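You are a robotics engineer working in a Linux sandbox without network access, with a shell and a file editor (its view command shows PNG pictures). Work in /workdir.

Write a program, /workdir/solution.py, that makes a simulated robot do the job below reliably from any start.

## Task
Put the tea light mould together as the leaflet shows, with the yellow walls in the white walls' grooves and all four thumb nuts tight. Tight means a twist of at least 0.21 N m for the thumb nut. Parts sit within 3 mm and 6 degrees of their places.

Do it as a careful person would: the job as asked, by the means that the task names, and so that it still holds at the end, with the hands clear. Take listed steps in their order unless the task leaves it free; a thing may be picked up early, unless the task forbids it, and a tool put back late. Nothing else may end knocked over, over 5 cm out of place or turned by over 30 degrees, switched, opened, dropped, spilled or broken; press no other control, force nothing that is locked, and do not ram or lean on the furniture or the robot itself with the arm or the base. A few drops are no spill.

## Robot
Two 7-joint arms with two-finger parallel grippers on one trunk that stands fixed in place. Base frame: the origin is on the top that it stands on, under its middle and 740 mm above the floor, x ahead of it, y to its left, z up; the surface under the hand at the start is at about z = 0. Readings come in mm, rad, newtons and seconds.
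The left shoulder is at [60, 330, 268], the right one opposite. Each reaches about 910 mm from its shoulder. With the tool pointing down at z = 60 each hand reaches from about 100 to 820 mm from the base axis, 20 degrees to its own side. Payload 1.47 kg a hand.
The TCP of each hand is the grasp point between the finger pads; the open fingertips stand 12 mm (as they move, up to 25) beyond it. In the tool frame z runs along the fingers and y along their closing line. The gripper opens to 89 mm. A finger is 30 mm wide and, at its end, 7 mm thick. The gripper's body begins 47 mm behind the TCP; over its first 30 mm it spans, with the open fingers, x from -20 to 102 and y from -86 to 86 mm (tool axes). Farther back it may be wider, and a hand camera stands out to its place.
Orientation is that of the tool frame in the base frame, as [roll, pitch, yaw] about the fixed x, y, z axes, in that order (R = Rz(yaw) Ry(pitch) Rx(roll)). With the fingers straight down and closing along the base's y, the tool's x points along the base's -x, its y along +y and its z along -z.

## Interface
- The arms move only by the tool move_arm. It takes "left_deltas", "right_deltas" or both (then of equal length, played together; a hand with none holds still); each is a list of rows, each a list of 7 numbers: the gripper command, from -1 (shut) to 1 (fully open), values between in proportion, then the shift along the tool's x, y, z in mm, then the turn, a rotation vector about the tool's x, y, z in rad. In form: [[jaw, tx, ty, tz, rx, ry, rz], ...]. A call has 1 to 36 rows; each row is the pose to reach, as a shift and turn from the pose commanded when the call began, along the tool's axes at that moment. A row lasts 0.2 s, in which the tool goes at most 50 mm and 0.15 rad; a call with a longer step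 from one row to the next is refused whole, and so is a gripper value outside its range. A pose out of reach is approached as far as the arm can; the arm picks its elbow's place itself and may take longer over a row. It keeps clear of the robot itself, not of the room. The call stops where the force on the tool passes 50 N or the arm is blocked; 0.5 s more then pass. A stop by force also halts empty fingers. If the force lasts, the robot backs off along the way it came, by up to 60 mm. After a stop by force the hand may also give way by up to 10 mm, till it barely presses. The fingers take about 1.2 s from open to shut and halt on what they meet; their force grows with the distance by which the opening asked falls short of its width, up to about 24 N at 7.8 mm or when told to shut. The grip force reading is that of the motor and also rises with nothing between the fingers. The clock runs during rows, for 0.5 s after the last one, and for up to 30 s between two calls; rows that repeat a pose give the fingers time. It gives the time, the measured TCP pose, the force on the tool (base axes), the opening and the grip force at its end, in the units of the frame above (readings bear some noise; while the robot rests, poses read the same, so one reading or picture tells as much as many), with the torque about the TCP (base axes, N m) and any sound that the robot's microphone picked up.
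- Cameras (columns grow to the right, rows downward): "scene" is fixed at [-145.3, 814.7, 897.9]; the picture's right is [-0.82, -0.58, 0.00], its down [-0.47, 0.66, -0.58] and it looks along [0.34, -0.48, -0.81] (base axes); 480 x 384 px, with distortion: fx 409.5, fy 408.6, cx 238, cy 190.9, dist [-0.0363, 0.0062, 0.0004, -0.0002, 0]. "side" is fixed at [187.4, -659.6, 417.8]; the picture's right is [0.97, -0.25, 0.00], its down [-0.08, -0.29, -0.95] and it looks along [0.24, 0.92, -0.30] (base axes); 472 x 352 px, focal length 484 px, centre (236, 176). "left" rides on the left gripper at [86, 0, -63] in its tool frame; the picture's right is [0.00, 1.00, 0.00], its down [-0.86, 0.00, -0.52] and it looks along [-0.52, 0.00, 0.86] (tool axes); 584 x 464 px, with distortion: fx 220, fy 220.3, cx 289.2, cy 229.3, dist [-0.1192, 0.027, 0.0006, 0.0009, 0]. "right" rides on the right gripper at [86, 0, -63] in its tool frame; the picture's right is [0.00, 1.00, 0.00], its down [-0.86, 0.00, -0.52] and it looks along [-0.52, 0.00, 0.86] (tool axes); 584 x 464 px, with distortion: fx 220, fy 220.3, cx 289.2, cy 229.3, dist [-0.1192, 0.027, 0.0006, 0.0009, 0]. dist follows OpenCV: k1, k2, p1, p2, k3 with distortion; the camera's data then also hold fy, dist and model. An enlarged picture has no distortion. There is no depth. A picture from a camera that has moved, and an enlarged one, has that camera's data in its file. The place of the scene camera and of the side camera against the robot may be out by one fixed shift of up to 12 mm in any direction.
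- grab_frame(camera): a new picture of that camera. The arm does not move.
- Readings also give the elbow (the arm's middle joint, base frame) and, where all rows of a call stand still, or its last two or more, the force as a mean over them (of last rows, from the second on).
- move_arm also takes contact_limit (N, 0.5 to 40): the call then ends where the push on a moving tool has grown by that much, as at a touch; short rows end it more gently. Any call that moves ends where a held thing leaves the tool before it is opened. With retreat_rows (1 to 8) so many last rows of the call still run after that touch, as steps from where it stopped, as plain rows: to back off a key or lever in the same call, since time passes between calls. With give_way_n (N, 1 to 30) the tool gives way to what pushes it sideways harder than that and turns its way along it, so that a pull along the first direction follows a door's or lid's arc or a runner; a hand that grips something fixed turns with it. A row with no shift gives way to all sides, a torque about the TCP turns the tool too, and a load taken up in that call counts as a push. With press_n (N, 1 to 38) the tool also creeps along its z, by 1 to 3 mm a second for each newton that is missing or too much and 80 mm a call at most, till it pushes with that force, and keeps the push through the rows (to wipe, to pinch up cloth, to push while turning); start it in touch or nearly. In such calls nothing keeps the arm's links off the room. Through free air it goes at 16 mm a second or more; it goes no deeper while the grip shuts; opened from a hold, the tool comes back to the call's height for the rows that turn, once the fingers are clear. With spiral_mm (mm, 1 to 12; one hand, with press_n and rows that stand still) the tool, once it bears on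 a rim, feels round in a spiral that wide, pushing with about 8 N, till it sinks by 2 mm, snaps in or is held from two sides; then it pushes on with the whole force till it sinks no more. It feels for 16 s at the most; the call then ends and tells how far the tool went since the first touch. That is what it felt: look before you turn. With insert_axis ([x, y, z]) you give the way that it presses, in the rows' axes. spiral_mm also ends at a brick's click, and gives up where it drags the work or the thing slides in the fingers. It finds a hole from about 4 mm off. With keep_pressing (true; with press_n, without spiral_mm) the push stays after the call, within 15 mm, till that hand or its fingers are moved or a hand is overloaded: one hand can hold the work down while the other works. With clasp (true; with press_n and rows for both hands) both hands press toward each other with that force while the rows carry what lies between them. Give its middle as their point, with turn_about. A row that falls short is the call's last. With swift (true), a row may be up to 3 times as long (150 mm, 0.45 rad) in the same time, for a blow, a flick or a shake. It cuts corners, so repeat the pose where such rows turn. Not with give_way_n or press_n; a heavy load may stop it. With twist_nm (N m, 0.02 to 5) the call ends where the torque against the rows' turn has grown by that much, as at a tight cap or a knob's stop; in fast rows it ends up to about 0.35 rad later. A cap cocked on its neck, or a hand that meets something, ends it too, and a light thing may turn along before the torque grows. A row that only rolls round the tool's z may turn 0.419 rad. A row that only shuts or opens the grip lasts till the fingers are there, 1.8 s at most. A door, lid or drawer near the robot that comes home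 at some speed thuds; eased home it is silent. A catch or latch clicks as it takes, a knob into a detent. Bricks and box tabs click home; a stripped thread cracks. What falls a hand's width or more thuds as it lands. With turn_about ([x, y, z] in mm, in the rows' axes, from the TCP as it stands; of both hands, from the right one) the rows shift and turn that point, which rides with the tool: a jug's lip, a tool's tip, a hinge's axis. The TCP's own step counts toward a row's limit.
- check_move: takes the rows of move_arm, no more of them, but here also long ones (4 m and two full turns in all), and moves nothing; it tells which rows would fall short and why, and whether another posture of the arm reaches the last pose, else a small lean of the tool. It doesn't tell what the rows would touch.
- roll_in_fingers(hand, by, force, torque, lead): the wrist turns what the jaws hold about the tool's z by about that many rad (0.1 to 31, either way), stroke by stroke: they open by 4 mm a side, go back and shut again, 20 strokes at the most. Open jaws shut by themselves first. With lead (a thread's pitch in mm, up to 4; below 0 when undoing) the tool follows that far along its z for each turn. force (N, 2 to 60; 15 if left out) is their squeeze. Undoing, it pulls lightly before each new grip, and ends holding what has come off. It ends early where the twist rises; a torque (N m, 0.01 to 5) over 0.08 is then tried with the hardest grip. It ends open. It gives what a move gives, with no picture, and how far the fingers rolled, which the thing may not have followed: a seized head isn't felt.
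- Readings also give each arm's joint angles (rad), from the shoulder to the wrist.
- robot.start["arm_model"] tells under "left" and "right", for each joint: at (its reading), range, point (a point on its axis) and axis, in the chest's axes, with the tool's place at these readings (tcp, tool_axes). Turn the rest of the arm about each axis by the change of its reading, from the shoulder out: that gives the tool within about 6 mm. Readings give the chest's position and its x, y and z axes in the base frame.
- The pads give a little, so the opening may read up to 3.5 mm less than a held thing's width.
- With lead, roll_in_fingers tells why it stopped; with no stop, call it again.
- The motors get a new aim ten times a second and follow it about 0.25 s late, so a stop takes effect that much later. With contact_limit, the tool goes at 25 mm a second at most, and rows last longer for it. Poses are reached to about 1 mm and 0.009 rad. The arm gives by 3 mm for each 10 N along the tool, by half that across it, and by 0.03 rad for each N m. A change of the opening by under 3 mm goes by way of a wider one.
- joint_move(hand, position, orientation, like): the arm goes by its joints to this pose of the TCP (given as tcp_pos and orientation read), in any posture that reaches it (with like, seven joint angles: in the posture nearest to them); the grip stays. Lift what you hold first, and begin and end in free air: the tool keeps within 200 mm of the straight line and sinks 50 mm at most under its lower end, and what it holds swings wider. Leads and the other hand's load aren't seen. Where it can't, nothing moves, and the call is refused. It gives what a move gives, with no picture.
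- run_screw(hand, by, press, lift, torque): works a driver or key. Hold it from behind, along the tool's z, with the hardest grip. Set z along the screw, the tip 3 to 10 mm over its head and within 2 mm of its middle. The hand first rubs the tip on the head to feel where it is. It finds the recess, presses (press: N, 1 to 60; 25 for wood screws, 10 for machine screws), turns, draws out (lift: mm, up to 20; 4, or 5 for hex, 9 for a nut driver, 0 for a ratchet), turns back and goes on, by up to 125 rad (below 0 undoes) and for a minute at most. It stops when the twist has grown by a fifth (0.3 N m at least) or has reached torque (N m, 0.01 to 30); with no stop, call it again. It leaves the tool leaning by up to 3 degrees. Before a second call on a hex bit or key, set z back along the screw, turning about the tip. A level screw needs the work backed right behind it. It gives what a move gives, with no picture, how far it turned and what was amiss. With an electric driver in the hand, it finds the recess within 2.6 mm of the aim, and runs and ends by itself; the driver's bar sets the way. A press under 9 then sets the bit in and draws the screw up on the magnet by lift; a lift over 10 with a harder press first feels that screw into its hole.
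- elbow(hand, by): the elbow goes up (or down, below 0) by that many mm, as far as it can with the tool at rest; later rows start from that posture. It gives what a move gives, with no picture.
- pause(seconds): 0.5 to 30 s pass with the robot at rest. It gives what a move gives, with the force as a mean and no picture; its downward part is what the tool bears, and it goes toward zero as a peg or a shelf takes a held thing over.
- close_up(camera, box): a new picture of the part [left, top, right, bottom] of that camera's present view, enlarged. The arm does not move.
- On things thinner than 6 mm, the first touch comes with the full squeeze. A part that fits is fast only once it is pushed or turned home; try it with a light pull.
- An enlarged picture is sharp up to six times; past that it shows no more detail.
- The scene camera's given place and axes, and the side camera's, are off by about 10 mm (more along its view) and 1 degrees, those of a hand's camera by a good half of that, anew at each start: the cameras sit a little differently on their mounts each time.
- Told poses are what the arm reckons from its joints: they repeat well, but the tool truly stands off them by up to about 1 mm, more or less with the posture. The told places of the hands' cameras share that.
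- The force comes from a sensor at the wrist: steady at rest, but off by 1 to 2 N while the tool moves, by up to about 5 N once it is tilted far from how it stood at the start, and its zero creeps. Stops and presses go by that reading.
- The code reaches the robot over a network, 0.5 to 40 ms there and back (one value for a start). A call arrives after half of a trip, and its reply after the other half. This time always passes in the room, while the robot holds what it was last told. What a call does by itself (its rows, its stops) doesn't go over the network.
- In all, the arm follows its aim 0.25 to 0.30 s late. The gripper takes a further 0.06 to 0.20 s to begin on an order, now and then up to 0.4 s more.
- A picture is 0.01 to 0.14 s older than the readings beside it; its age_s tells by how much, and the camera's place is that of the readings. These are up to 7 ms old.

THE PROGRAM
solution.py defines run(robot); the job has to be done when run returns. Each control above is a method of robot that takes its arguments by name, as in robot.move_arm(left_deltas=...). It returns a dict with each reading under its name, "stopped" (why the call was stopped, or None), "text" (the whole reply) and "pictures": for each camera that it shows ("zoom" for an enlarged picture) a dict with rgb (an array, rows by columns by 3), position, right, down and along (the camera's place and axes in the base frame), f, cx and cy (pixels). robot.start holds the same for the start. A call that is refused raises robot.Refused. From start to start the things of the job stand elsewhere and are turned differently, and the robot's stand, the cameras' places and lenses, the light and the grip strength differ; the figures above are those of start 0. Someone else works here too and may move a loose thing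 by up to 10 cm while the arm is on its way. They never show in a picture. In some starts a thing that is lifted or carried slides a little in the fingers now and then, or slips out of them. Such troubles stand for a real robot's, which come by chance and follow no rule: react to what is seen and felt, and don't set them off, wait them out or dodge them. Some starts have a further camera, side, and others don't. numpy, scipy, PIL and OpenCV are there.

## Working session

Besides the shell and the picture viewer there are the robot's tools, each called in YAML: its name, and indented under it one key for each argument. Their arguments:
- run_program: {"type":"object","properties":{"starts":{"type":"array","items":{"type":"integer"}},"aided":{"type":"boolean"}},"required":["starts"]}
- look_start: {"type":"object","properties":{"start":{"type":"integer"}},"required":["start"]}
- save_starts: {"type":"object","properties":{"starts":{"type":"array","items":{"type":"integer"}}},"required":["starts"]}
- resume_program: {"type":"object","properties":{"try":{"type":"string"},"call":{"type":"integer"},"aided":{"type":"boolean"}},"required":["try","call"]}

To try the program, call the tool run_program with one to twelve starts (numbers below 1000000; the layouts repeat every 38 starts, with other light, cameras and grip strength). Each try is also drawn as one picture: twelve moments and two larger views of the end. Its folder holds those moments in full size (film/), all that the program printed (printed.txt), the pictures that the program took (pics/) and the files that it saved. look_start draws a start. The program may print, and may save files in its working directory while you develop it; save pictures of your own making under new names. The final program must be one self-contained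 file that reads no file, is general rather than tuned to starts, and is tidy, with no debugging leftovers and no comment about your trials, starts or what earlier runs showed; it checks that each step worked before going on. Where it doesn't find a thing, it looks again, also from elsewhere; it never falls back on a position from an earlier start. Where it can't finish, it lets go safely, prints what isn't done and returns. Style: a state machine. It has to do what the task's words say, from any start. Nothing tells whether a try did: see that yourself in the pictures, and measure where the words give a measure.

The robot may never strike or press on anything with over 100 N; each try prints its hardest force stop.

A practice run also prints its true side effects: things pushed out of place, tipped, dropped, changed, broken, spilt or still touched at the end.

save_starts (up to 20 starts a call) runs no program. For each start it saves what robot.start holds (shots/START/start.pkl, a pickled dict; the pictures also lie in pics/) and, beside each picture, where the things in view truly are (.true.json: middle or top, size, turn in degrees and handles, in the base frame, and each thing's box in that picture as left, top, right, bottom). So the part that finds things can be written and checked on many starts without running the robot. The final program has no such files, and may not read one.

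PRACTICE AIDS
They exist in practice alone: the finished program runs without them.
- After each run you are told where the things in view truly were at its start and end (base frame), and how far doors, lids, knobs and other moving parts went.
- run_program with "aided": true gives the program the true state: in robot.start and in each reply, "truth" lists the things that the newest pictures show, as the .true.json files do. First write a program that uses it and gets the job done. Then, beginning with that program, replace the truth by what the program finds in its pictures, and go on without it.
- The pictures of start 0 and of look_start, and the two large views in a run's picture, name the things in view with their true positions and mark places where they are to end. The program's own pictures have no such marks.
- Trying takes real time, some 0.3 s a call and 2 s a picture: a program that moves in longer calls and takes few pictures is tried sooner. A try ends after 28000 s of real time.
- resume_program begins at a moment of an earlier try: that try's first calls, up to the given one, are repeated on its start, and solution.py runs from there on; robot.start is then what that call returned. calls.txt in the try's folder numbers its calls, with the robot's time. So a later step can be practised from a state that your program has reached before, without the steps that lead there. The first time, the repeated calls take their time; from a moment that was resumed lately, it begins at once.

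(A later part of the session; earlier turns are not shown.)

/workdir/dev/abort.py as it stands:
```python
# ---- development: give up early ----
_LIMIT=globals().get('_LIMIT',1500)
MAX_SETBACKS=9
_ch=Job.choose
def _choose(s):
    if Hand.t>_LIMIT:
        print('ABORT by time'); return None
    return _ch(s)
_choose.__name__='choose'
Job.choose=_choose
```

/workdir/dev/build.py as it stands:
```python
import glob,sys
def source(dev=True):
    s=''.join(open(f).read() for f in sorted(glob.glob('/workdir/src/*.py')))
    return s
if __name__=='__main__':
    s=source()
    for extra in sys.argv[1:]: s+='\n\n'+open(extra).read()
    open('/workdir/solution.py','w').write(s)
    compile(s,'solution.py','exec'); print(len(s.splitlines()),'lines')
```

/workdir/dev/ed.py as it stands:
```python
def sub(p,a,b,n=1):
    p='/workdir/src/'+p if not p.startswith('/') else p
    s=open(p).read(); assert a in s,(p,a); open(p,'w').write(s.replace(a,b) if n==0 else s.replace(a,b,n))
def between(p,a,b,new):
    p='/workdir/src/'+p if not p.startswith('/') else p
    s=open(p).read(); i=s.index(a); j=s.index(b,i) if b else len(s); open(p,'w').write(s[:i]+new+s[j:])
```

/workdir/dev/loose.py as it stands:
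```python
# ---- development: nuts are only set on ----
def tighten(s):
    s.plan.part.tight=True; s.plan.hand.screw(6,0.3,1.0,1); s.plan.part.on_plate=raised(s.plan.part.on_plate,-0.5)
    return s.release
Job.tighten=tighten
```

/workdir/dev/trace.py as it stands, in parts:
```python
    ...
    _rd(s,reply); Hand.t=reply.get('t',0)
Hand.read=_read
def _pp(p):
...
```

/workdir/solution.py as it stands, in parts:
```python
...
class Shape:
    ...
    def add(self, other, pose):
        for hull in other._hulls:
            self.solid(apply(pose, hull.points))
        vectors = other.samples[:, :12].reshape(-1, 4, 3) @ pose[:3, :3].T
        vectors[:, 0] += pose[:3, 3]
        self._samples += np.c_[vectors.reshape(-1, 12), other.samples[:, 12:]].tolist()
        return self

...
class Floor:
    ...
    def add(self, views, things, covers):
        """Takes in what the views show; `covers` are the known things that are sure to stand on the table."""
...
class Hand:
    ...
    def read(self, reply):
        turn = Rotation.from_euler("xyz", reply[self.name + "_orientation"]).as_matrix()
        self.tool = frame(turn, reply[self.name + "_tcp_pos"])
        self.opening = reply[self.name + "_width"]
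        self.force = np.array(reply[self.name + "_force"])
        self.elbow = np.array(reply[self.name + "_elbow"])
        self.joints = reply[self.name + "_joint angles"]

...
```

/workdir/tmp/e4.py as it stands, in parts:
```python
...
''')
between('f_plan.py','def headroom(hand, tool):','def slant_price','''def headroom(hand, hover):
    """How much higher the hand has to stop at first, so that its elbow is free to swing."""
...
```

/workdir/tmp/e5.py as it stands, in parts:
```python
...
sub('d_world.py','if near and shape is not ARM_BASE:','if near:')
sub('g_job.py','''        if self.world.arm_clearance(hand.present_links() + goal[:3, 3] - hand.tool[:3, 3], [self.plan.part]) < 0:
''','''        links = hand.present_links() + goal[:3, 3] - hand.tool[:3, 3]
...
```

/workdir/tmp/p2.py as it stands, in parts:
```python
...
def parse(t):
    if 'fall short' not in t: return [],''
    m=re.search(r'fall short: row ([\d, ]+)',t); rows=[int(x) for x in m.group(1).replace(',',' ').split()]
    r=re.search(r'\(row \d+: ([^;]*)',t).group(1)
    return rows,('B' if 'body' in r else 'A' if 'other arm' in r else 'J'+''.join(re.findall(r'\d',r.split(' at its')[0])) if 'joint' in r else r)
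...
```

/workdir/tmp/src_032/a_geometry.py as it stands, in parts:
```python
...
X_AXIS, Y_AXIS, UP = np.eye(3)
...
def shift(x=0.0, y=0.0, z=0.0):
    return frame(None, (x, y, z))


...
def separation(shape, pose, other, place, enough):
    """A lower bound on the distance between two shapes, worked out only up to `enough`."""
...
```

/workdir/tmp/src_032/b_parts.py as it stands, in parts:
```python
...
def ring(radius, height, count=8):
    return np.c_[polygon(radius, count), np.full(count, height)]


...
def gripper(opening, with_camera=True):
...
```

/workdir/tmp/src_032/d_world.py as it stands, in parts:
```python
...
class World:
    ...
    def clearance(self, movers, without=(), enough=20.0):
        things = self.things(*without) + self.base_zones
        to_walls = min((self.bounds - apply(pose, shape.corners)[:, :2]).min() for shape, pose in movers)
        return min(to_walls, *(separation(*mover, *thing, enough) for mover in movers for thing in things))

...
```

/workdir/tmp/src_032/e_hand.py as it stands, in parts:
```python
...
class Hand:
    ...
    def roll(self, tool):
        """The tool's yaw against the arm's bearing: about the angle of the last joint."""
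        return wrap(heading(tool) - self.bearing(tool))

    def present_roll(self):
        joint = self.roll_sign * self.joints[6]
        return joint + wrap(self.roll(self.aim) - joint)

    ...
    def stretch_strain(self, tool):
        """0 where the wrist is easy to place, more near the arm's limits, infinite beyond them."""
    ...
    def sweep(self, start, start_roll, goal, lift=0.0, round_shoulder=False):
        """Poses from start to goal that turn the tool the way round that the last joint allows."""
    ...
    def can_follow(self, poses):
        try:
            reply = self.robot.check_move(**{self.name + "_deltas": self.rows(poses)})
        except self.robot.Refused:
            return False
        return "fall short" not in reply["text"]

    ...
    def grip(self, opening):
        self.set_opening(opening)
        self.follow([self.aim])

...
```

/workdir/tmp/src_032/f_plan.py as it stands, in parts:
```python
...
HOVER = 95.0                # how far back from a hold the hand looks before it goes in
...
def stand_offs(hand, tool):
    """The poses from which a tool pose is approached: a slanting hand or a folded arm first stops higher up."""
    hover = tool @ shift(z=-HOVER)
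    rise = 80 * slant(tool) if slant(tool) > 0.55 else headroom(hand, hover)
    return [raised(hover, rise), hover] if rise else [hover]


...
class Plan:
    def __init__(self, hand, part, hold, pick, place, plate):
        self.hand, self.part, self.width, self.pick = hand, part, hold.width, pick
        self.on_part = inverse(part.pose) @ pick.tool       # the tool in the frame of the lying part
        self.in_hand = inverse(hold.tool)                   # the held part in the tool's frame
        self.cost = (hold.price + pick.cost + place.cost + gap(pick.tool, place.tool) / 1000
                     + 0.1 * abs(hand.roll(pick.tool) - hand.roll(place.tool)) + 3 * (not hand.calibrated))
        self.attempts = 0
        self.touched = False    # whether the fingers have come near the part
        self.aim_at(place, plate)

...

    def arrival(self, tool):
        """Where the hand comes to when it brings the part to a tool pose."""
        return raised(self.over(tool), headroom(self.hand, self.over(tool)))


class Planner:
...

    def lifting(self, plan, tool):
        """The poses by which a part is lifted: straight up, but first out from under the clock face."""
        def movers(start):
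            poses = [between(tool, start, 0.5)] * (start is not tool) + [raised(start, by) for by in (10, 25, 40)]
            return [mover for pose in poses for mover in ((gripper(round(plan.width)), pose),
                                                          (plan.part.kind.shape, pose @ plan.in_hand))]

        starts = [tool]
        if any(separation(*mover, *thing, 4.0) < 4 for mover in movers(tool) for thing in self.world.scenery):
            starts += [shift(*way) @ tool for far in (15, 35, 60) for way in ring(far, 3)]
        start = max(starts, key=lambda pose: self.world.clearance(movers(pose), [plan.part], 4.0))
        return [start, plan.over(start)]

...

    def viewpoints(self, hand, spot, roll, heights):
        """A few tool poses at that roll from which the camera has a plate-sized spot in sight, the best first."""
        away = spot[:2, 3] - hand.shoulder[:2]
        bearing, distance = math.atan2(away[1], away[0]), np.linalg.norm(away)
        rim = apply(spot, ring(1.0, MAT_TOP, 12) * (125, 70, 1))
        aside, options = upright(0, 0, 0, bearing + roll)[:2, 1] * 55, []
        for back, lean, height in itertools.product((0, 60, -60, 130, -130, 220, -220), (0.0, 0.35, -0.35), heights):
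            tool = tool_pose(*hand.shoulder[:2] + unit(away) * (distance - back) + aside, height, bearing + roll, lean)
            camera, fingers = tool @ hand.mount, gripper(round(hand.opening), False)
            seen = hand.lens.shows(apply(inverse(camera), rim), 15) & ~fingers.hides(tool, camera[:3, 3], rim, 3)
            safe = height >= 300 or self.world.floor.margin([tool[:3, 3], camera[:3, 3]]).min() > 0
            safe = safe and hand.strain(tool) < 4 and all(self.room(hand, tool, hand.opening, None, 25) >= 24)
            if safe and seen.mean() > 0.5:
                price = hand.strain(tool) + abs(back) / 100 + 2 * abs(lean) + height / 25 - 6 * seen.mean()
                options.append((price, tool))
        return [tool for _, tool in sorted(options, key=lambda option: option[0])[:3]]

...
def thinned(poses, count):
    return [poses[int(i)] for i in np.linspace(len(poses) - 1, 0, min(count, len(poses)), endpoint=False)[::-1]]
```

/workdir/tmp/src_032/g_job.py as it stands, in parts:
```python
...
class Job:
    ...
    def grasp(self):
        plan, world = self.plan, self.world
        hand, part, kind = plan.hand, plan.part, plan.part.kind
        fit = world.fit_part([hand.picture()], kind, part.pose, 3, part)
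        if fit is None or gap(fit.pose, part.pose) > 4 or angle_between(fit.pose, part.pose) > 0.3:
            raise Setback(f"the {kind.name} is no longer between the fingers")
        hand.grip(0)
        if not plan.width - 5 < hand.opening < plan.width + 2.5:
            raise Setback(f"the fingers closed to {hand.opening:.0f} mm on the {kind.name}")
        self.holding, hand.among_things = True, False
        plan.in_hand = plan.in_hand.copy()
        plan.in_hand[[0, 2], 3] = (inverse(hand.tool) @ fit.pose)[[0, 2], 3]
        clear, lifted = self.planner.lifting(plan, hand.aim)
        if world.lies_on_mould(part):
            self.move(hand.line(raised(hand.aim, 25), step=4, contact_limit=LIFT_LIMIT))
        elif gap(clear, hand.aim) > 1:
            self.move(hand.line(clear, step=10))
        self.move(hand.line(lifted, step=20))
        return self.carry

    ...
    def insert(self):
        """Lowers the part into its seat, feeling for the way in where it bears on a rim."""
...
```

```bash
cd /workdir && python3 - <<'E'
import sys; sys.path.insert(0,'dev')
from ed import *
between('f_plan.py','    def lifting(self','    def viewpoints(self','''    def ways_out(self, plan):
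        """Shifts to make before the part is lifted straight up: none, unless something overhangs it."""
        def movers(way):
            stops = [way / 2] * int(way.any()) + [way + by * UP for by in (10, 25, 40)]
            return [(shape, shift(*stop) @ plan.pick.tool @ place) for stop in stops
                    for shape, place in ((gripper(round(plan.width)), np.eye(4)), (plan.part.kind.shape, plan.in_hand))]

        ways = [np.zeros(3), 3 * UP - HOVER * plan.pick.tool[:3, 2]]
        if any(separation(*mover, *thing, 4.0) < 4 for mover in movers(ways[0]) for thing in self.world.scenery):
            ways += [way for far in (15, 35, 60) for way in ring(far, 3)]
            ways.sort(key=lambda way: -self.world.clearance(movers(way), [plan.part], 4.0))
        return ways[:1] + [way for way in ways[1:3] if self.world.clearance(movers(way), [plan.part], 1.0) > 0]

    def rehearse(self, plan):
        """The station of the plan that the arm cannot get to, or None if it can go through all of it."""
        hand, pick, place = plan.hand, plan.pick.tool, plan.place.tool
        if hand.stretch_strain(pick) and abs(hand.opening - plan.pick.opening) > 1:
            hand.grip(plan.pick.opening)        # the robot checks a move with the fingers as they stand
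        first, *lower = stand_offs(hand, pick)
        picking = thinned(hand.sweep(hand.aim, hand.present_roll(), first, round_shoulder=True), 11) + lower + [pick]
        if not hand.can_follow(picking):
            return plan.pick
        if plan.part.seat is not None:
            return None
        for plan.way_out in self.ways_out(plan):
            if hand.can_follow(picking + plan.lifting(pick)):
                break
        else:
            return plan.pick
        picking += plan.lifting(pick)
        over = plan.arrival(place)
        across = next(self.ways(hand, picking[-1], hand.roll(picking[-1]), over, plan.width, plan.load), None)
        placing = [place] + stand_offs(hand, place)[:1]
        return None if across and hand.can_follow(picking + thinned(across, 16) + placing) else plan.place

''')
sub('f_plan.py','''        self.attempts = 0
''','''        self.way_out = np.zeros(3)      # the shift before the part is lifted
        self.attempts = 0
''')
sub('f_plan.py','''    def arrival(self, tool):''','''    def lifting(self, tool):
        clear = shift(*self.way_out) @ tool
        return [clear, self.over(clear)]

    def arrival(self, tool):''')
sub('g_job.py','clear, lifted = self.planner.lifting(plan, hand.aim)','clear, lifted = plan.lifting(hand.aim)')
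E
cat dev/mkresume.py; grep -n "lifting" dev/*.py
```

```text
"""mkresume.py RUN:START call  -> dev/_state.py : job state at the first state boundary at or after that call (OWN source)."""
import sys,os,io,glob,pickle,base64,zlib,types; sys.path.insert(0,'/workdir/dev')
import replay
RUN,at=sys.argv[1],int(sys.argv[2]); num,st=RUN.split(':')
src=open(glob.glob(f'/workdir/runs/{int(num):03d}_start{st}/solution.py')[0]).read()
i=src.index('# ---- development recorder'); j=src.index("print(_tb.format_exc()[-900:])")+len("print(_tb.format_exc()[-900:])")
m=types.ModuleType('M'); sys.modules['M']=m; ns=m.__dict__; exec(src[:i]+src[j:],ns)
P=replay.Player(replay.load(RUN)); Job=ns['Job']
class Got(BaseException): pass
names=[n for n in ('survey','choose','approach','grasp','carry','align','insert','tighten','release','verify','recover','finish','set_down','inspect','search') if hasattr(Job,n)]
def wrapf(n,f):
    def g(s):
        if P.n>=at: raise Got(s,n)
        return f(s)
    g.__name__=n; return g
for n in names: setattr(Job,n,wrapf(n,getattr(Job,n)))
try: ns['run'](P)
except Got as e: job,state=e.args
class Pk(pickle.Pickler):
    def persistent_id(s,o):
        if o is P: return 'robot'
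        if isinstance(o,(ns['Shape'],ns['Kind'])):
            for k,v in ns.items():
                if v is o: return k
            for k,v in ns.items():
                if getattr(v,'shape',None) is o: return k+'.shape'
            return 'None'
        if isinstance(o,ns['View']): return 'None'
f=io.BytesIO(); Pk(f).dump(job.__dict__)
open('/workdir/dev/_state.py','w').write(f'''# ---- resume hook ----
import pickle as _p2, io as _io, base64 as _b, zlib as _z
_STATE={base64.b64encode(zlib.compress(f.getvalue()))!r}
def _init(s,robot):
    class U(_p2.Unpickler):
        def persistent_load(u,k): return robot if k=='robot' else eval(k,globals())
        def find_class(u,mod,n): return globals()[n] if mod=='M' else super().find_class(mod,n)
    s.__dict__.update(U(_io.BytesIO(_z.decompress(_b.b64decode(_STATE)))).load())
    s._first=True
    if '_patch' in globals(): _patch(s)
Job.__init__=_init
_sv=Job.survey
def _survey(s):
    if s._first:
        s._first=False; return s.{state}
    return _sv(s)
_survey.__name__='survey'
Job.survey=_survey
''')
print('resume at call',P.n,'state',state,len(f.getvalue()))
```

```bash
cd /workdir && python3 - <<'E'
import sys; sys.path.insert(0,'dev')
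from ed import *
sub('f_plan.py','''        if not hand.can_follow(picking):
            return plan.pick
        if plan.part.seat is not None:
            return None
        for plan.way_out in self.ways_out(plan):
            if hand.can_follow''','''        if plan.part.seat is not None:
            return None if hand.can_follow(picking) else plan.pick
        for way in self.ways_out(plan):
            plan.way_out = way
            if hand.can_follow''')
E
python3 dev/mkresume.py 032:136 383 && python3 dev/build.py dev/rec.py dev/loose.py dev/trace.py dev/abort.py dev/_state.py; cat dev/rec.py; sed -n 378,388p runs/032_start136/calls.txt | cut -c1-150
```

```text
resume at call 383 state choose 221773
2576 lines
# ---- development recorder (not part of the final program) ----
import pickle as _pk, time as _tm, traceback as _tb
class _Rec:
    def __init__(s,robot):
        s._r=robot; s.start=robot.start; s.Refused=robot.Refused; s._f=open('rec.pkl','wb'); s._dump(('start',{},robot.start)); s.n=0
    def _dump(s,item):
        name,kw,rep=item
        if isinstance(rep,dict) and rep.get('pictures'):
            rep=dict(rep,pictures={k:dict(p,rgb=cv2.imencode('.png',p['rgb'])[1]) for k,p in rep['pictures'].items()})
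        _pk.dump((name,kw,rep),s._f); s._f.flush()
    def __getattr__(s,name):
        def call(**kw):
            s.n+=1
            try: rep=getattr(s._r,name)(**kw)
            except s.Refused as e:
                s._dump((name,kw,str(e))); raise
            s._dump((name,kw,rep)); return rep
        return call
_run=run
def run(robot):
    try: _run(_Rec(robot))
    except Exception: print(_tb.format_exc()[-900:])
378 524.8 s move_arm
379 544.1 s roll_in_fingers
380 549.3 s move_arm
381 550.6 s move_arm
382 552.7 s move_arm
383 552.8 s close_up
384 568.3 s check_move
385 572.3 s move_arm
386 573.4 s move_arm
387 573.5 s check_move
388 573.5 s check_move
```

resume_program:
  try: "runs/032_start136"
  call: 383

```text
start 136: the program ran to its end; ended at 553 s after 0 calls; force stops 0; side effects: none; picture: runs/033_start136/film.png
truly, at the start (base frame, mm): mould plate middle [247.0, 6.0, 39.0], turned -85.0 degrees; mould core middle [64.0, -117.0, 10.0], turned -86.0 degrees; long mould wall middle [294.0, 254.0, 20.0], turned -171.0 degrees; short mould wall middle [338.0, 185.0, 20.0], turned 85.0 degrees; clamp bar middle [302.0, -247.0, 16.0], turned -81.0 degrees; mould core middle [399.0, 61.0, 10.0], turned 22.0 degrees; long mould wall middle [486.0, 337.0, 20.0], turned 15.0 degrees; short mould wall middle [440.0, 183.0, 20.0], turned 24.0 degrees; clamp bar middle [313.0, -320.0, 16.0], turned -81.0 degrees; thumb nut middle [155.0, -213.0, 8.0], turned -132.0 degrees; thumb nut middle [327.0, -170.0, 8.0], turned -175.0 degrees; thumb nut middle [146.0, -379.0, 8.0], turned 60.0 degrees; thumb nut middle [535.0, -275.0, 8.0], turned 6.0 degrees; clamp bar rest middle [307.0, -284.0, 6.0], turned -81.0 degrees; mould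 leaflet middle [576.0, 5.0, 133.0], turned -91.0 degrees; resin clock face middle [286.0, -500.0, 46.0], turned -65.0 degrees
truly, at the end (base frame, mm): mould plate middle [246.0, 6.0, 39.0], turned -85.0 degrees; mould core middle [249.0, -28.0, 30.0], turned 24.0 degrees; long mould wall middle [284.0, 9.0, 40.0], turned 95.0 degrees; short mould wall middle [239.0, 82.0, 40.0], turned 95.0 degrees; clamp bar middle [253.0, -85.0, 64.0], turned -86.0 degrees; mould core middle [244.0, 40.0, 30.0], turned -3.0 degrees; long mould wall middle [208.0, 3.0, 40.0], turned -85.0 degrees; short mould wall middle [251.0, -70.0, 40.0], turned 95.0 degrees; clamp bar middle [238.0, 98.0, 64.0], turned -85.0 degrees; thumb nut middle [277.0, 101.0, 80.0], turned -175.0 degrees; thumb nut middle [292.0, -83.0, 81.0], turned -152.0 degrees; thumb nut middle [146.0, -379.0, 8.0], turned 60.0 degrees; thumb nut middle [216.0, -89.0, 81.0], turned 120.0 degrees; mould leaflet middle [576.0, 5.0, 133.0], turned -91.0 degrees; resin clock face middle [286.0, -500.0, 46.0], turned -65.0 degrees; clock face block middle [286.0, -500.0, 20.0], turned -90.0 degrees
Traceback (most recent call last):
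  File "solution.py", line 2484, in run
    try: _run(_Rec(robot))
         ~~~~^^^^^^^^^^^^^
  File "solution.py", line 2461, in run
    Job(robot).run()
    ~~~~~~~~~~~~~~^^
  File "solution.py", line 1961, in run
    state = state()
  File "solution.py", line 2552, in _choose
    if Hand.t>_LIMIT:
       ^^^^^^
AttributeError: type object 'Hand' has no attribute 't'
```

```bash
cd /workdir && sed -i 's/^Hand.read=_read$/Hand.read=_read; Hand.t=0/' dev/trace.py && python3 dev/build.py dev/rec.py dev/loose.py dev/trace.py dev/abort.py dev/_state.py
```

```text
2576 lines
```

resume_program:
  try: "runs/032_start136"
  call: 383

```text
start 136: the program ran to its end; ended at 661 s after 60 calls; force stops 0; side effects: none; picture: runs/034_start136/film.png
truly, at the start (base frame, mm): mould plate middle [247.0, 6.0, 39.0], turned -85.0 degrees; mould core middle [64.0, -117.0, 10.0], turned -86.0 degrees; long mould wall middle [294.0, 254.0, 20.0], turned -171.0 degrees; short mould wall middle [338.0, 185.0, 20.0], turned 85.0 degrees; clamp bar middle [302.0, -247.0, 16.0], turned -81.0 degrees; mould core middle [399.0, 61.0, 10.0], turned 22.0 degrees; long mould wall middle [486.0, 337.0, 20.0], turned 15.0 degrees; short mould wall middle [440.0, 183.0, 20.0], turned 24.0 degrees; clamp bar middle [313.0, -320.0, 16.0], turned -81.0 degrees; thumb nut middle [155.0, -213.0, 8.0], turned -132.0 degrees; thumb nut middle [327.0, -170.0, 8.0], turned -175.0 degrees; thumb nut middle [146.0, -379.0, 8.0], turned 60.0 degrees; thumb nut middle [535.0, -275.0, 8.0], turned 6.0 degrees; clamp bar rest middle [307.0, -284.0, 6.0], turned -81.0 degrees; mould leaflet middle [576.0, 5.0, 133.0], turned -91.0 degrees; resin clock face middle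 [286.0, -500.0, 46.0], turned -65.0 degrees
truly, at the end (base frame, mm): mould plate middle [246.0, 6.0, 39.0], turned -85.0 degrees; mould core middle [249.0, -28.0, 30.0], turned 23.0 degrees; long mould wall middle [285.0, 9.0, 40.0], turned 95.0 degrees; short mould wall middle [239.0, 82.0, 40.0], turned 94.0 degrees; clamp bar middle [253.0, -85.0, 64.0], turned -86.0 degrees; mould core middle [244.0, 40.0, 30.0], turned -3.0 degrees; long mould wall middle [208.0, 3.0, 40.0], turned -85.0 degrees; short mould wall middle [251.0, -70.0, 40.0], turned 94.0 degrees; clamp bar middle [238.0, 98.0, 64.0], turned -85.0 degrees; thumb nut middle [277.0, 101.0, 80.0], turned -175.0 degrees; thumb nut middle [292.0, -82.0, 81.0], turned -152.0 degrees; thumb nut middle [201.0, 95.0, 81.0], turned -18.0 degrees; thumb nut middle [216.0, -89.0, 81.0], turned 119.0 degrees; resin clock face middle [286.0, -500.0, 46.0], turned -65.0 degrees; clock face block middle [286.0, -500.0, 20.0], turned -90.0 degrees
The mould is put together and all four nuts are tight.
```

```bash
cd /workdir && python3 dev/build.py && awk 'length>120{print FILENAME": "FNR": "length}' src/*.py; python3 -m pyflakes solution.py 2>&1 | head; python3 - <<'E'
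import re,collections,ast
s=open('/workdir/solution.py').read(); t=ast.parse(s)
names=set()
for n in ast.walk(t):
    if isinstance(n,(ast.FunctionDef,ast.ClassDef)): names.add(n.name)
    if isinstance(n,ast.Attribute) and isinstance(n.ctx,ast.Store): names.add(n.attr)
    if isinstance(n,ast.Name) and isinstance(n.ctx,ast.Store): names.add(n.id)
    if isinstance(n,ast.arg): names.add(n.arg)
c=collections.Counter(re.findall(r'\w+',s))
print([n for n in names if c[n]<2])
loads=collections.Counter(n.attr for n in ast.walk(t) if isinstance(n,ast.Attribute) and isinstance(n.ctx,ast.Load))
print({n.attr for n in ast.walk(t) if isinstance(n,ast.Attribute) and isinstance(n.ctx,ast.Store) and not loads[n.attr]})
for f in ast.walk(t):
    if isinstance(f,ast.FunctionDef):
        st={n.id for n in ast.walk(f) if isinstance(n,ast.Name) and isinstance(n.ctx,ast.Store)}|{a.arg for a in f.args.args}
        ld={n.id for n in ast.walk(f) if isinstance(n,ast.Name) and isinstance(n.ctx,ast.Load)}
        if st-ld-{'_','self'}: print(f.name,st-ld-{'_','self'})
E
sed -n '1,/^class Fit/p' src/c_vision.py; sed -n '/^def lies_flipped/,$p' src/c_vision.py
```

```text
2461 lines
src/b_parts.py: 80: 122
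src/d_world.py: 323: 123
src/g_job.py: 163: 122
src/g_job.py: 406: 122
python3.13: No module named pyflakes
[]
set()


# ----------------------------------------------------------------------------
# Pictures
# ----------------------------------------------------------------------------

def ramp(values, low, high):
    return np.clip((values - low) / (high - low), 0, 1)


def log_colour(rgb):
    """Redness, blueness (both against green) and brightness; exposure changes only the last."""
    logs = np.log(rgb + 6.0)
    return np.dstack([logs[..., 0] - logs[..., 1], logs[..., 2] - logs[..., 1], logs.mean(axis=2)])


def camera_pose(picture):
    axes = np.column_stack([picture["right"], picture["down"], picture["along"]])
    return frame(Rotation.from_matrix(axes).as_matrix(), picture["position"])


class Lens:
    def __init__(self, picture):
        self.size = np.array(picture["rgb"].shape[1::-1])
        self.focal = np.array([picture["f"], picture.get("fy", picture["f"])])
        self.centre = np.array([picture["cx"], picture["cy"]]) - 0.5
        self.distortion = picture.get("dist")

    def pixels(self, points):
        """Where points of the camera frame appear."""
        flat = points[..., :2] / np.maximum(points[..., 2:], 1.0)
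        if self.distortion is not None:
            k1, k2, p1, p2, _ = self.distortion
            x, y = flat[..., 0], flat[..., 1]
            r2 = x * x + y * y
            radial = 1 + k1 * r2 + k2 * r2 * r2
            flat = np.stack([x * radial + 2 * p1 * x * y + p2 * (r2 + 2 * x * x),
                             y * radial + p1 * (r2 + 2 * y * y) + 2 * p2 * x * y], axis=-1)
        return flat * self.focal + self.centre

    def rays(self, stride):
        """Directions in the camera frame, with z = 1, through a grid of pixels."""
        pixels = np.dstack(np.meshgrid(*(np.arange(0.0, n, stride) for n in self.size)))
        rays = np.dstack([(pixels - self.centre) / self.focal, np.ones(pixels.shape[:2])])
        for _ in range(8):
            rays[..., :2] -= 0.7 * (self.pixels(rays) - pixels) / self.focal
        return rays

    def shows(self, points, border=2):
        pixels = self.pixels(points)
        return (points[..., 2] > 20) & ((pixels > border) & (pixels < self.size - 1 - border)).all(axis=-1)


def sample(image, pixels):
    pixels = np.clip(pixels, -1e4, 1e4).astype(np.float32)
    return cv2.remap(image, pixels[..., 0], pixels[..., 1], cv2.INTER_LINEAR, borderMode=cv2.BORDER_REPLICATE)


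class View(Lens):
    """A picture from a hand's camera, with the pose and opening of that hand."""

    def __init__(self, picture, hand):
        super().__init__(picture)
        self.hand = hand
        self.tool = frame(camera_pose(picture)[:3, :3] @ hand.told_mount[:3, :3].T, hand.tool[:3, 3])
        self.fingers = gripper(round(hand.opening), False)
        self.rgb = cv2.GaussianBlur(picture["rgb"].astype(np.float32), (0, 0), 0.7)
        self._tints = {}

    @property
    def camera(self):
        return self.tool @ self.hand.mount

    def blockers(self, things, margin=1.5):
        return [(self.fingers, self.tool, 2.0 if self.hand.calibrated else 7.0)] + [(*t, margin) for t in things]

    def sees(self, points, things):
        camera = self.camera
        seen = self.shows(apply(inverse(camera), points))
        for shape, pose, margin in self.blockers(things):
            seen[seen] = ~shape.hides(pose, camera[:3, 3], points[seen], margin)
        return seen

    def background(self, things, tint, stride, far=1500.0):
        """Small pictures of the known things: their depth, and where they could be taken for the tint."""
        camera, rays = self.camera, self.rays(stride)
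        ends = apply(camera, far * rays.reshape(-1, 3))
        depth, alike = np.ones(len(ends)), np.zeros(len(ends), bool)
        for shape, pose, margin in self.blockers(things, 1.0):
            hits = shape.first_hit(pose, camera[:3, 3], ends, margin)
            alike = np.where(hits < depth, tint in shape.tints, alike)
            depth = np.minimum(depth, hits)
        return far * depth.reshape(rays.shape[:2]), alike.reshape(rays.shape[:2])

    def values(self, image, points):
        return sample(image, self.pixels(apply(inverse(self.camera), points))[None])[0]

    def table_colour(self):
        """The commonest colour of the table ahead of the robot."""
        points = np.array(list(itertools.product(range(150, 460, 6), range(-300, 400, 6), [0.0])))
        colours = self.values(log_colour(cv2.GaussianBlur(self.rgb, (0, 0), 1.0)), points[self.sees(points, [])])
        counts, *bins = np.histogram2d(*colours[:, :2].T, 80, [(-1, 1)] * 2)
        peak = np.unravel_index(cv2.GaussianBlur(counts, (0, 0), 1.2).argmax(), counts.shape)
        commonest = [edges[i:i + 2].mean() for edges, i in zip(bins, peak)]
        return np.median(colours[np.linalg.norm(colours[:, :2] - commonest, axis=1) < 0.08], axis=0)

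    def colour(self):
        return (log_colour(cv2.GaussianBlur(self.rgb, (0, 0), 0.6)) - self.hand.table_colour).astype(np.float32)

    def tint(self, which):
        """How well each pixel agrees with the tint, from 0 to 1."""
        if which not in self._tints:
            red, blue, light = cv2.split(self.colour)
            grey = ramp(red, 0.05, 0.12) * ramp(red, 0.42, 0.32) * ramp(blue, -0.08, 0.0) * ramp(blue, 0.42, 0.3)
            self._tints[which] = {
                BLUE: lambda: ramp(blue, 0.25, 0.42) * ramp(red, 0.25, 0.1),
                PINK: lambda: ramp(red, 0.36, 0.56) * ramp(blue, 0.0, 0.2),
                YELLOW: lambda: 0.6 * ramp(blue, -0.05, -0.25) * ramp(red, 0.12, 0.24) + 0.4 * ramp(blue, -0.3, -0.6),
                PALE: lambda: grey * ramp(light, -0.5, -0.1),
                METAL: lambda: grey * ramp(light, -0.7, -0.3),
                DARK: lambda: (np.maximum(grey, ramp(light, -0.8, -1.1) * ramp(np.abs(blue), 0.35, 0.22))
                               * (0.65 * ramp(light, 0.45, 0.15) + 0.35 * ramp(light, 0.0, -0.35))),
                NOT_TABLE: lambda: np.maximum(ramp(np.hypot(red, blue), 0.1, 0.2), ramp(light, 0.55, 0.8)),
                HOLE: lambda: light * 3,
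            }[which]().astype(np.float32)
        return self._tints[which]


# ----------------------------------------------------------------------------
# Fitting a shape to the edges in pictures
# ----------------------------------------------------------------------------

class EdgeMatches:
    """For each visible edge point of a shape, the few likeliest picture edges across it."""

    def __init__(self, view, shape, camera, pose, things, reach, only):
        points, tangents, outward, tints, outline = shape.visible_edges(
            pose, camera[:3, 3], view.blockers(things))
        seen_as = inverse(camera) @ pose
        keep = view.shows(apply(seen_as, points), 4)
        if only is not None:
            keep &= np.isin(tints, only) & outline
        self.view, self.points, self.count = view, points[keep], int(keep.sum())
        if not self.count:
            return
        tints, self.outline = tints[keep], outline[keep]
        self.tints = tints
        self.pixels = view.pixels(apply(seen_as, self.points))
        along = unit(view.pixels(apply(seen_as, self.points + 0.1 * tangents[keep])) - self.pixels)
        self.across = np.c_[along[:, 1], -along[:, 0]]
        outside = view.pixels(apply(seen_as, self.points + 0.1 * outward[keep])) - self.pixels
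        self.across *= np.where(np.sum(self.across * outside, axis=1) < 0, -1, 1)[:, None]
        self.scale = view.focal[0] / apply(seen_as, self.points)[:, 2]
        self._find_edges(along, tints, reach)

    def _find_edges(self, along, tints, reach, choices=4, flank=3):
        span = int(min(reach * self.scale.max(), 120)) + flank + 3
        steps = np.arange(-span, span + 1.0)
        grid = self.pixels[:, None] + steps[None, :, None] * self.across[:, None]
        slides = [k * along[:, None] for k in (-2, -1, 0, 1, 2)]
        profile = np.mean([sample(self.view.rgb, grid + slide) for slide in slides], axis=0)
        slope = np.linalg.norm(np.gradient(profile, axis=1), axis=2)
        contrast = slope / (profile.mean(axis=2) + 25)
        tinted = np.zeros(slope.shape)
        for tint in set(tints):
            tinted[tints == tint] = sample(self.view.tint(tint), grid[tints == tint])
        inner, outer = np.roll(tinted, flank, axis=1), np.roll(tinted, -flank, axis=1)
        agrees = np.where(self.outline[:, None], np.maximum(inner - outer, 0.45 * np.minimum(inner, outer)),
                          0.7 * np.minimum(inner, outer))
        agrees = np.where((tints == HOLE)[:, None], inner - outer, agrees)
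        before, after = np.roll(slope, 1, axis=1), np.roll(slope, -1, axis=1)
        usable = (slope > before) & (slope >= after) & (abs(steps) <= span - flank)
        usable &= ((grid > 1) & (grid < self.view.size - 2)).all(axis=2)
        weight = usable * (0.08 + 0.92 * np.clip(agrees, 0, 1)) * contrast ** 2 / (contrast ** 2 + 0.022 ** 2)
        where = steps + 0.5 * (before - after) / np.minimum(before - 2 * slope + after, -1e-6)
        best = np.argsort(-weight, axis=1)[:, :choices]
        self.weights = np.take_along_axis(weight, best, axis=1)
        self.offsets = np.take_along_axis(where, best, axis=1) / self.scale[:, None]

    def moved(self, camera, pose):
        """How far each point has moved across its edge under other poses, in mm."""
        pixels = self.view.pixels(apply(inverse(camera) @ pose, self.points))
        return np.sum((pixels - self.pixels) * self.across, axis=1) / self.scale


class Fit:
def lies_flipped(views, kind, pose, things):
    """Whether the marks show the part to be the other way round."""
    verdict = 0.0
    for view, mark, (sign, place) in itertools.product(views, kind.marks, ((-1, pose), (1, pose @ kind.flip))):
        eye, count = view.camera[:3, 3], len(mark.points)
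        points = apply(place, np.vstack([mark.points, mark.plain]))
        sight = eye - points[0]
        square_on = unit(sight) @ place[:3, :3] @ mark.facing
        seen = view.sees(points, things) & ~kind.shape.hides(place, eye, points, -0.8)
        if square_on > 0.25 and seen[:count].mean() > 0.6 and seen[count:].mean() > 0.4:
            colours = view.values(view.colour, points)
            contrast = np.abs(colours[:count][seen[:count]].mean(axis=0)
                              - np.median(colours[count:][seen[count:]], axis=0)) @ mark.channels
            verdict += sign * (contrast - 0.2) * square_on * view.focal[0] / np.linalg.norm(sight)
    return verdict > 0


# ----------------------------------------------------------------------------
# Searching the table for a flat outline at a known height
# ----------------------------------------------------------------------------

NO_EDGE = (0.3, 0.0, 0.3)       # the edge tensor that is assumed where no camera sees the table


class Pattern:
    """Points that should show a tint, points that should not, and edge points with their normals."""

    def __init__(self, tint, height, inside, outside, edges, normals, yaws):
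        self.tint, self.height, self.yaws = tint, height, yaws
        self.inside, self.outside, self.edges, self.normals = map(np.array, (inside, outside, edges, normals))

    @classmethod
    def of_outline(cls, outline, tint, height):
        ahead = np.roll(outline, -1, axis=0)
        edges, normals = [], []
        for a, b in zip(outline, ahead):
            count = 1 if len(outline) > 4 else int(np.clip(np.linalg.norm(b - a) / 7, 4, 9))
            edges += [a + (b - a) * part for part in (np.arange(count) + 0.5) / count]
            normals += [unit(np.array([b[1] - a[1], a[0] - b[0]]))] * count
        edges, normals = np.array(edges), np.array(normals)
        extent = outline.max(axis=0)
        inside = edges * (1 - np.minimum(5, 0.45 * extent) / extent)
        turns = 1 if len(outline) > 4 else int(np.clip(extent[0], 30, 90))
        return cls(tint, height, inside, edges + 6 * normals, edges, normals, np.arange(turns) * math.pi / turns)


class TopMap:
    """The pictures of several views, laid over each other on a level plane."""

    def __init__(self, views, height, tint, things, area, cell=2.0):
        self.corner, self.cell = np.array(area[0], float), cell
        counts = (np.ceil((np.array(area[1]) - self.corner) / cell / 3) * 3).astype(int)
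        x, y = np.meshgrid(*(self.corner[k] + cell * np.arange(counts[k]) for k in (0, 1)))
        plane = np.dstack([x, y, np.full(x.shape, height)])
        coarse = plane[1::3, 1::3]
        total, self.fill, self.tensor = np.zeros(x.shape), np.zeros(x.shape), np.zeros((*x.shape, 3))
        for view in views:
            seen = view.sees(coarse.reshape(-1, 3), things).reshape(coarse.shape[:2])
            points = apply(inverse(view.camera), plane)
            steepness = (view.camera[2, 3] - height) / np.linalg.norm(points, axis=2)
            weight = np.kron(seen, np.ones((3, 3))) * steepness ** 4
            pixels = view.pixels(points)
            rgb = sample(view.rgb, pixels)
            gx, gy = (cv2.Sobel(rgb, -1, *order) / (8 * (rgb.mean(axis=2, keepdims=True) + 25))
                      for order in ((1, 0), (0, 1)))
            tensor = np.dstack([(gx * gx).sum(axis=2), (gx * gy).sum(axis=2), (gy * gy).sum(axis=2)])
            tensor /= tensor[..., :1] + tensor[..., 2:] + 0.07 ** 2
            self.tensor += tensor * weight[..., None]
            self.fill += sample(view.tint(tint), pixels) * weight
            total += weight
        self.seen = total > 0.02
        self.fill = np.where(self.seen, self.fill / np.maximum(total, 1e-6), 0.5)
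        self.tensor = np.where(self.seen[..., None], self.tensor / np.maximum(total, 1e-6)[..., None], NO_EDGE)

    def matches(self, pattern, limit, spacing):
        """The best placings of the pattern, as upright poses at height zero."""
        pad = int(np.linalg.norm(pattern.outside, axis=1).max() / self.cell) + 2
        fill = np.pad(self.fill, pad, constant_values=0.5)
        tensor = np.dstack([np.pad(self.tensor[..., k], pad, constant_values=v) for k, v in enumerate(NO_EDGE)])
        width, fill, tensor = fill.shape[1], fill.ravel(), tensor.reshape(-1, 3)
        tinted = cv2.dilate((self.seen & (self.fill > 0.6)).astype(np.uint8), np.ones((5, 5)))
        centres = np.flatnonzero(np.pad(tinted, pad))
        found = []
        for yaw in pattern.yaws:
            turn = upright(0, 0, 0, yaw)[:2, :2].T
            inner, outer, edges = (np.rint(points @ turn / self.cell).astype(int) @ (1, width)
                                   for points in (pattern.inside, pattern.outside, pattern.edges))
            spots = centres[fill[centres[:, None] + inner[::4]].mean(axis=1) > 0.5]
            spots = spots[fill[spots[:, None] + outer[::3]].mean(axis=1) < 0.85]
            inside, outside = (fill[spots[:, None] + offsets].mean(axis=1) for offsets in (inner, outer))
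            likely = (inside > 0.55) & (outside < 0.8)
            spots, score = spots[likely], (inside * (1 - 0.7 * outside))[likely]
            nx, ny = (pattern.normals @ turn).T
            score *= np.einsum("ijk,jk->i", tensor[spots[:, None] + edges], np.c_[nx * nx, 2 * nx * ny, ny * ny])
            score /= len(edges)
            places = (np.c_[spots % width, spots // width] - pad) * self.cell + self.corner
            found.append(np.c_[places, np.full(len(spots), yaw), score][score > 0.12])
        found, poses = np.vstack(found), []
        while len(found) and len(poses) < limit:
            x, y, yaw, _ = found[found[:, 3].argmax()]
            poses.append(upright(x, y, 0, yaw))
            local = (found[:, :2] - (x, y)) @ poses[-1][:2, :2]
            found = found[(np.abs(local) > spacing).any(axis=1)]
        return poses


# ----------------------------------------------------------------------------
# Searching the space round a spot for a part that may lie any way up
# ----------------------------------------------------------------------------

class TintedSpace:
    """For each cell of space, how well the views that see it agree on a tint."""

    CELL, RADIUS, HEIGHT, STRIDE = 3.0, 240.0, 135.0, 2

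    def __init__(self, views, tint, things, spot):
        self.corner = np.r_[spot[:2, 3] - self.RADIUS, -self.CELL + 1]
        counts = (np.array([2 * self.RADIUS, 2 * self.RADIUS, self.HEIGHT]) / self.CELL).astype(int)
        cells = self.corner + self.CELL * np.indices(counts).reshape(3, -1, counts[2]).transpose(1, 2, 0)
        total, fill = np.zeros(cells.shape[:2]), np.zeros(cells.shape[:2])
        for view in views:
            depth, alike = view.background(things, tint, self.STRIDE)
            points = apply(inverse(view.camera), cells)
            pixels = view.pixels(points)
            column, row = np.clip(np.rint(pixels / self.STRIDE), 0, np.flip(depth.shape) - 1).astype(int).T
            seen = view.shows(points) & (points[..., 2] < depth[row, column].T)
            fill += seen * sample(view.tint(tint), pixels) * np.where(alike[row, column].T, 0.75, 1.0)
            total += seen
        self.fill = np.zeros(counts)
        self.fill[1:-1, 1:-1, 1:-1] = ((fill / np.maximum(total, 2)) ** 2).reshape(counts)[1:-1, 1:-1, 1:-1]

    def at(self, points):
        cells = np.clip(np.rint((points - self.corner) / self.CELL), 0, np.array(self.fill.shape) - 1).astype(int)
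        return self.fill[cells[..., 0], cells[..., 1], cells[..., 2]]

    def matches(self, kind, limit):
        """Poses in which the part's edges lie just inside the tinted space, from an annealed random search."""
        rng, tinted = np.random.default_rng(0), np.argwhere(self.fill > 0.4)
        if len(tinted) < 20:
            return []
        edges = kind.edges[rng.permutation(len(kind.edges))[:48]]
        outward = unit(edges[:, 6:9] + edges[:, 9:12])
        inner, outer = edges[:, :3] - 2.0 * outward, edges[:, :3] + 4.5 * outward

        def rate(turns, places):
            inside, outside = (self.at(points @ turns.transpose(0, 2, 1) + places[:, None]).mean(axis=1)
                               for points in (inner, outer))
            return inside - 0.5 * outside

        count = 40000
        places = self.corner + self.CELL * tinted[rng.integers(len(tinted), size=count)]
        lean = rng.normal(size=(count, 3)) * rng.choice((0.0, 0.15, 0.6), size=(count, 1))
        stances = Rotation.create_group("O")[rng.integers(24, size=count)]
        turns = (Rotation.from_rotvec(rng.uniform(0, 7, (count, 1)) * UP) * Rotation.from_rotvec(lean)
                 * stances).as_matrix()
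        for keep, step in zip(np.geomspace(600, 80, 12).astype(int), np.geomspace(6, 0.8, 12)):
            scores = rate(turns, places)
            best = distinct(turns, places, scores, kind, keep, step)
            turns, places = np.repeat(turns[best], 25, axis=0), np.repeat(places[best], 25, axis=0)
            moves = step * rng.normal(size=(len(places), 6)) * (np.arange(len(places)) % 25 > 0)[:, None]
            turns = turns @ Rotation.from_rotvec(moves[:, 3:] * turn_per_mm(kind)).as_matrix()
            places = places + 0.7 * moves[:, :3]
        scores = rate(turns, places)
        return [frame(turns[i], places[i]) for i in distinct(turns, places, scores, kind, limit, 7) if scores[i] > 0.2]


def turn_per_mm(kind):
    """The turns about the part's own axes that move its corners by a millimetre."""
    return 2 / np.sqrt(kind.size @ kind.size - kind.size ** 2)


def distinct(turns, places, scores, kind, limit, spacing):
    """The indices of the best placings, leaving out those that cover the same space as a better one."""
    order = np.argsort(-scores)[:20 * limit + 2000]
    spans = np.einsum("nij,j,nkj->nik", turns[order], kind.size / 2, turns[order]).reshape(-1, 9)
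    keys, chosen = np.c_[places[order], 0.7 * spans], []
    while len(order) and len(chosen) < limit:
        chosen.append(order[0])
        apart = np.linalg.norm(keys - keys[0], axis=1) > spacing
        order, keys = order[apart], keys[apart]
    return chosen
```

```bash
cd /workdir; ls; wc -l src/*; awk 'length>120 {print FILENAME": "FNR": "$0}' src/*.py; grep -n "tints" src/*.py
```

```text
dev
pics
runs
shots
snap.pkl
solution.py
src
start0
tmp
trace.txt
    22 src/0_head.py
   251 src/a_geometry.py
   164 src/b_parts.py
   445 src/c_vision.py
   380 src/d_world.py
   289 src/e_hand.py
   372 src/f_plan.py
   538 src/g_job.py
  2461 total
src/b_parts.py: 80: GROOVE_MARKS = [Mark([(x + dx, 7.6, 20 * side) for dx in (-3, 0, 3)], [(x + dx, 7.6, 20 * side) for dx in (-13, 14, -18)],
src/d_world.py: 323:                 if on_stud or np.linalg.norm(off[:3, 3]) < 2.4 and np.linalg.norm(turn_of(off)) < 0.06 + 0.14 * kind.round:
src/g_job.py: 163:         near, fit = (fit_pose([view], part.kind.shape, part.pose, SAGGED, how_far, things, turned(UP, heading(view.tool)))
src/g_job.py: 406:         plan.part.seat, plan.part.on_plate = plan.place.seat, raised(plan.target, self.height_over_seat() * (kind is NUT))
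src/a_geometry.py:110:    def __init__(self, *tints):
src/a_geometry.py:111:        self.tints = tints          # those for which the whole shape can be mistaken
src/a_geometry.py:215:        """Edge points, tangents and outward normals (own frame), tints, and which are outlines."""
src/a_geometry.py:235:        tints = table[:, 12].astype(int)
src/a_geometry.py:236:        return points[seen], table[seen, 3:6], outward[seen], tints[seen], (outline | rim)[seen]
src/b_parts.py:91:        self.name, self.shape, self.tint, self.seats = name, shape, shape.tints[0], seats
src/c_vision.py:68:        self._tints = {}
src/c_vision.py:91:            alike = np.where(hits < depth, tint in shape.tints, alike)
src/c_vision.py:113:        if which not in self._tints:
src/c_vision.py:116:            self._tints[which] = {
src/c_vision.py:127:        return self._tints[which]
src/c_vision.py:138:        points, tangents, outward, tints, outline = shape.visible_edges(
src/c_vision.py:143:            keep &= np.isin(tints, only) & outline
src/c_vision.py:147:        tints, self.outline = tints[keep], outline[keep]
src/c_vision.py:148:        self.tints = tints
src/c_vision.py:155:        self._find_edges(along, tints, reach)
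src/c_vision.py:157:    def _find_edges(self, along, tints, reach, choices=4, flank=3):
src/c_vision.py:166:        for tint in set(tints):
src/c_vision.py:167:            tinted[tints == tint] = sample(self.view.tint(tint), grid[tints == tint])
src/c_vision.py:171:        agrees = np.where((tints == HOLE)[:, None], inner - outer, agrees)
```

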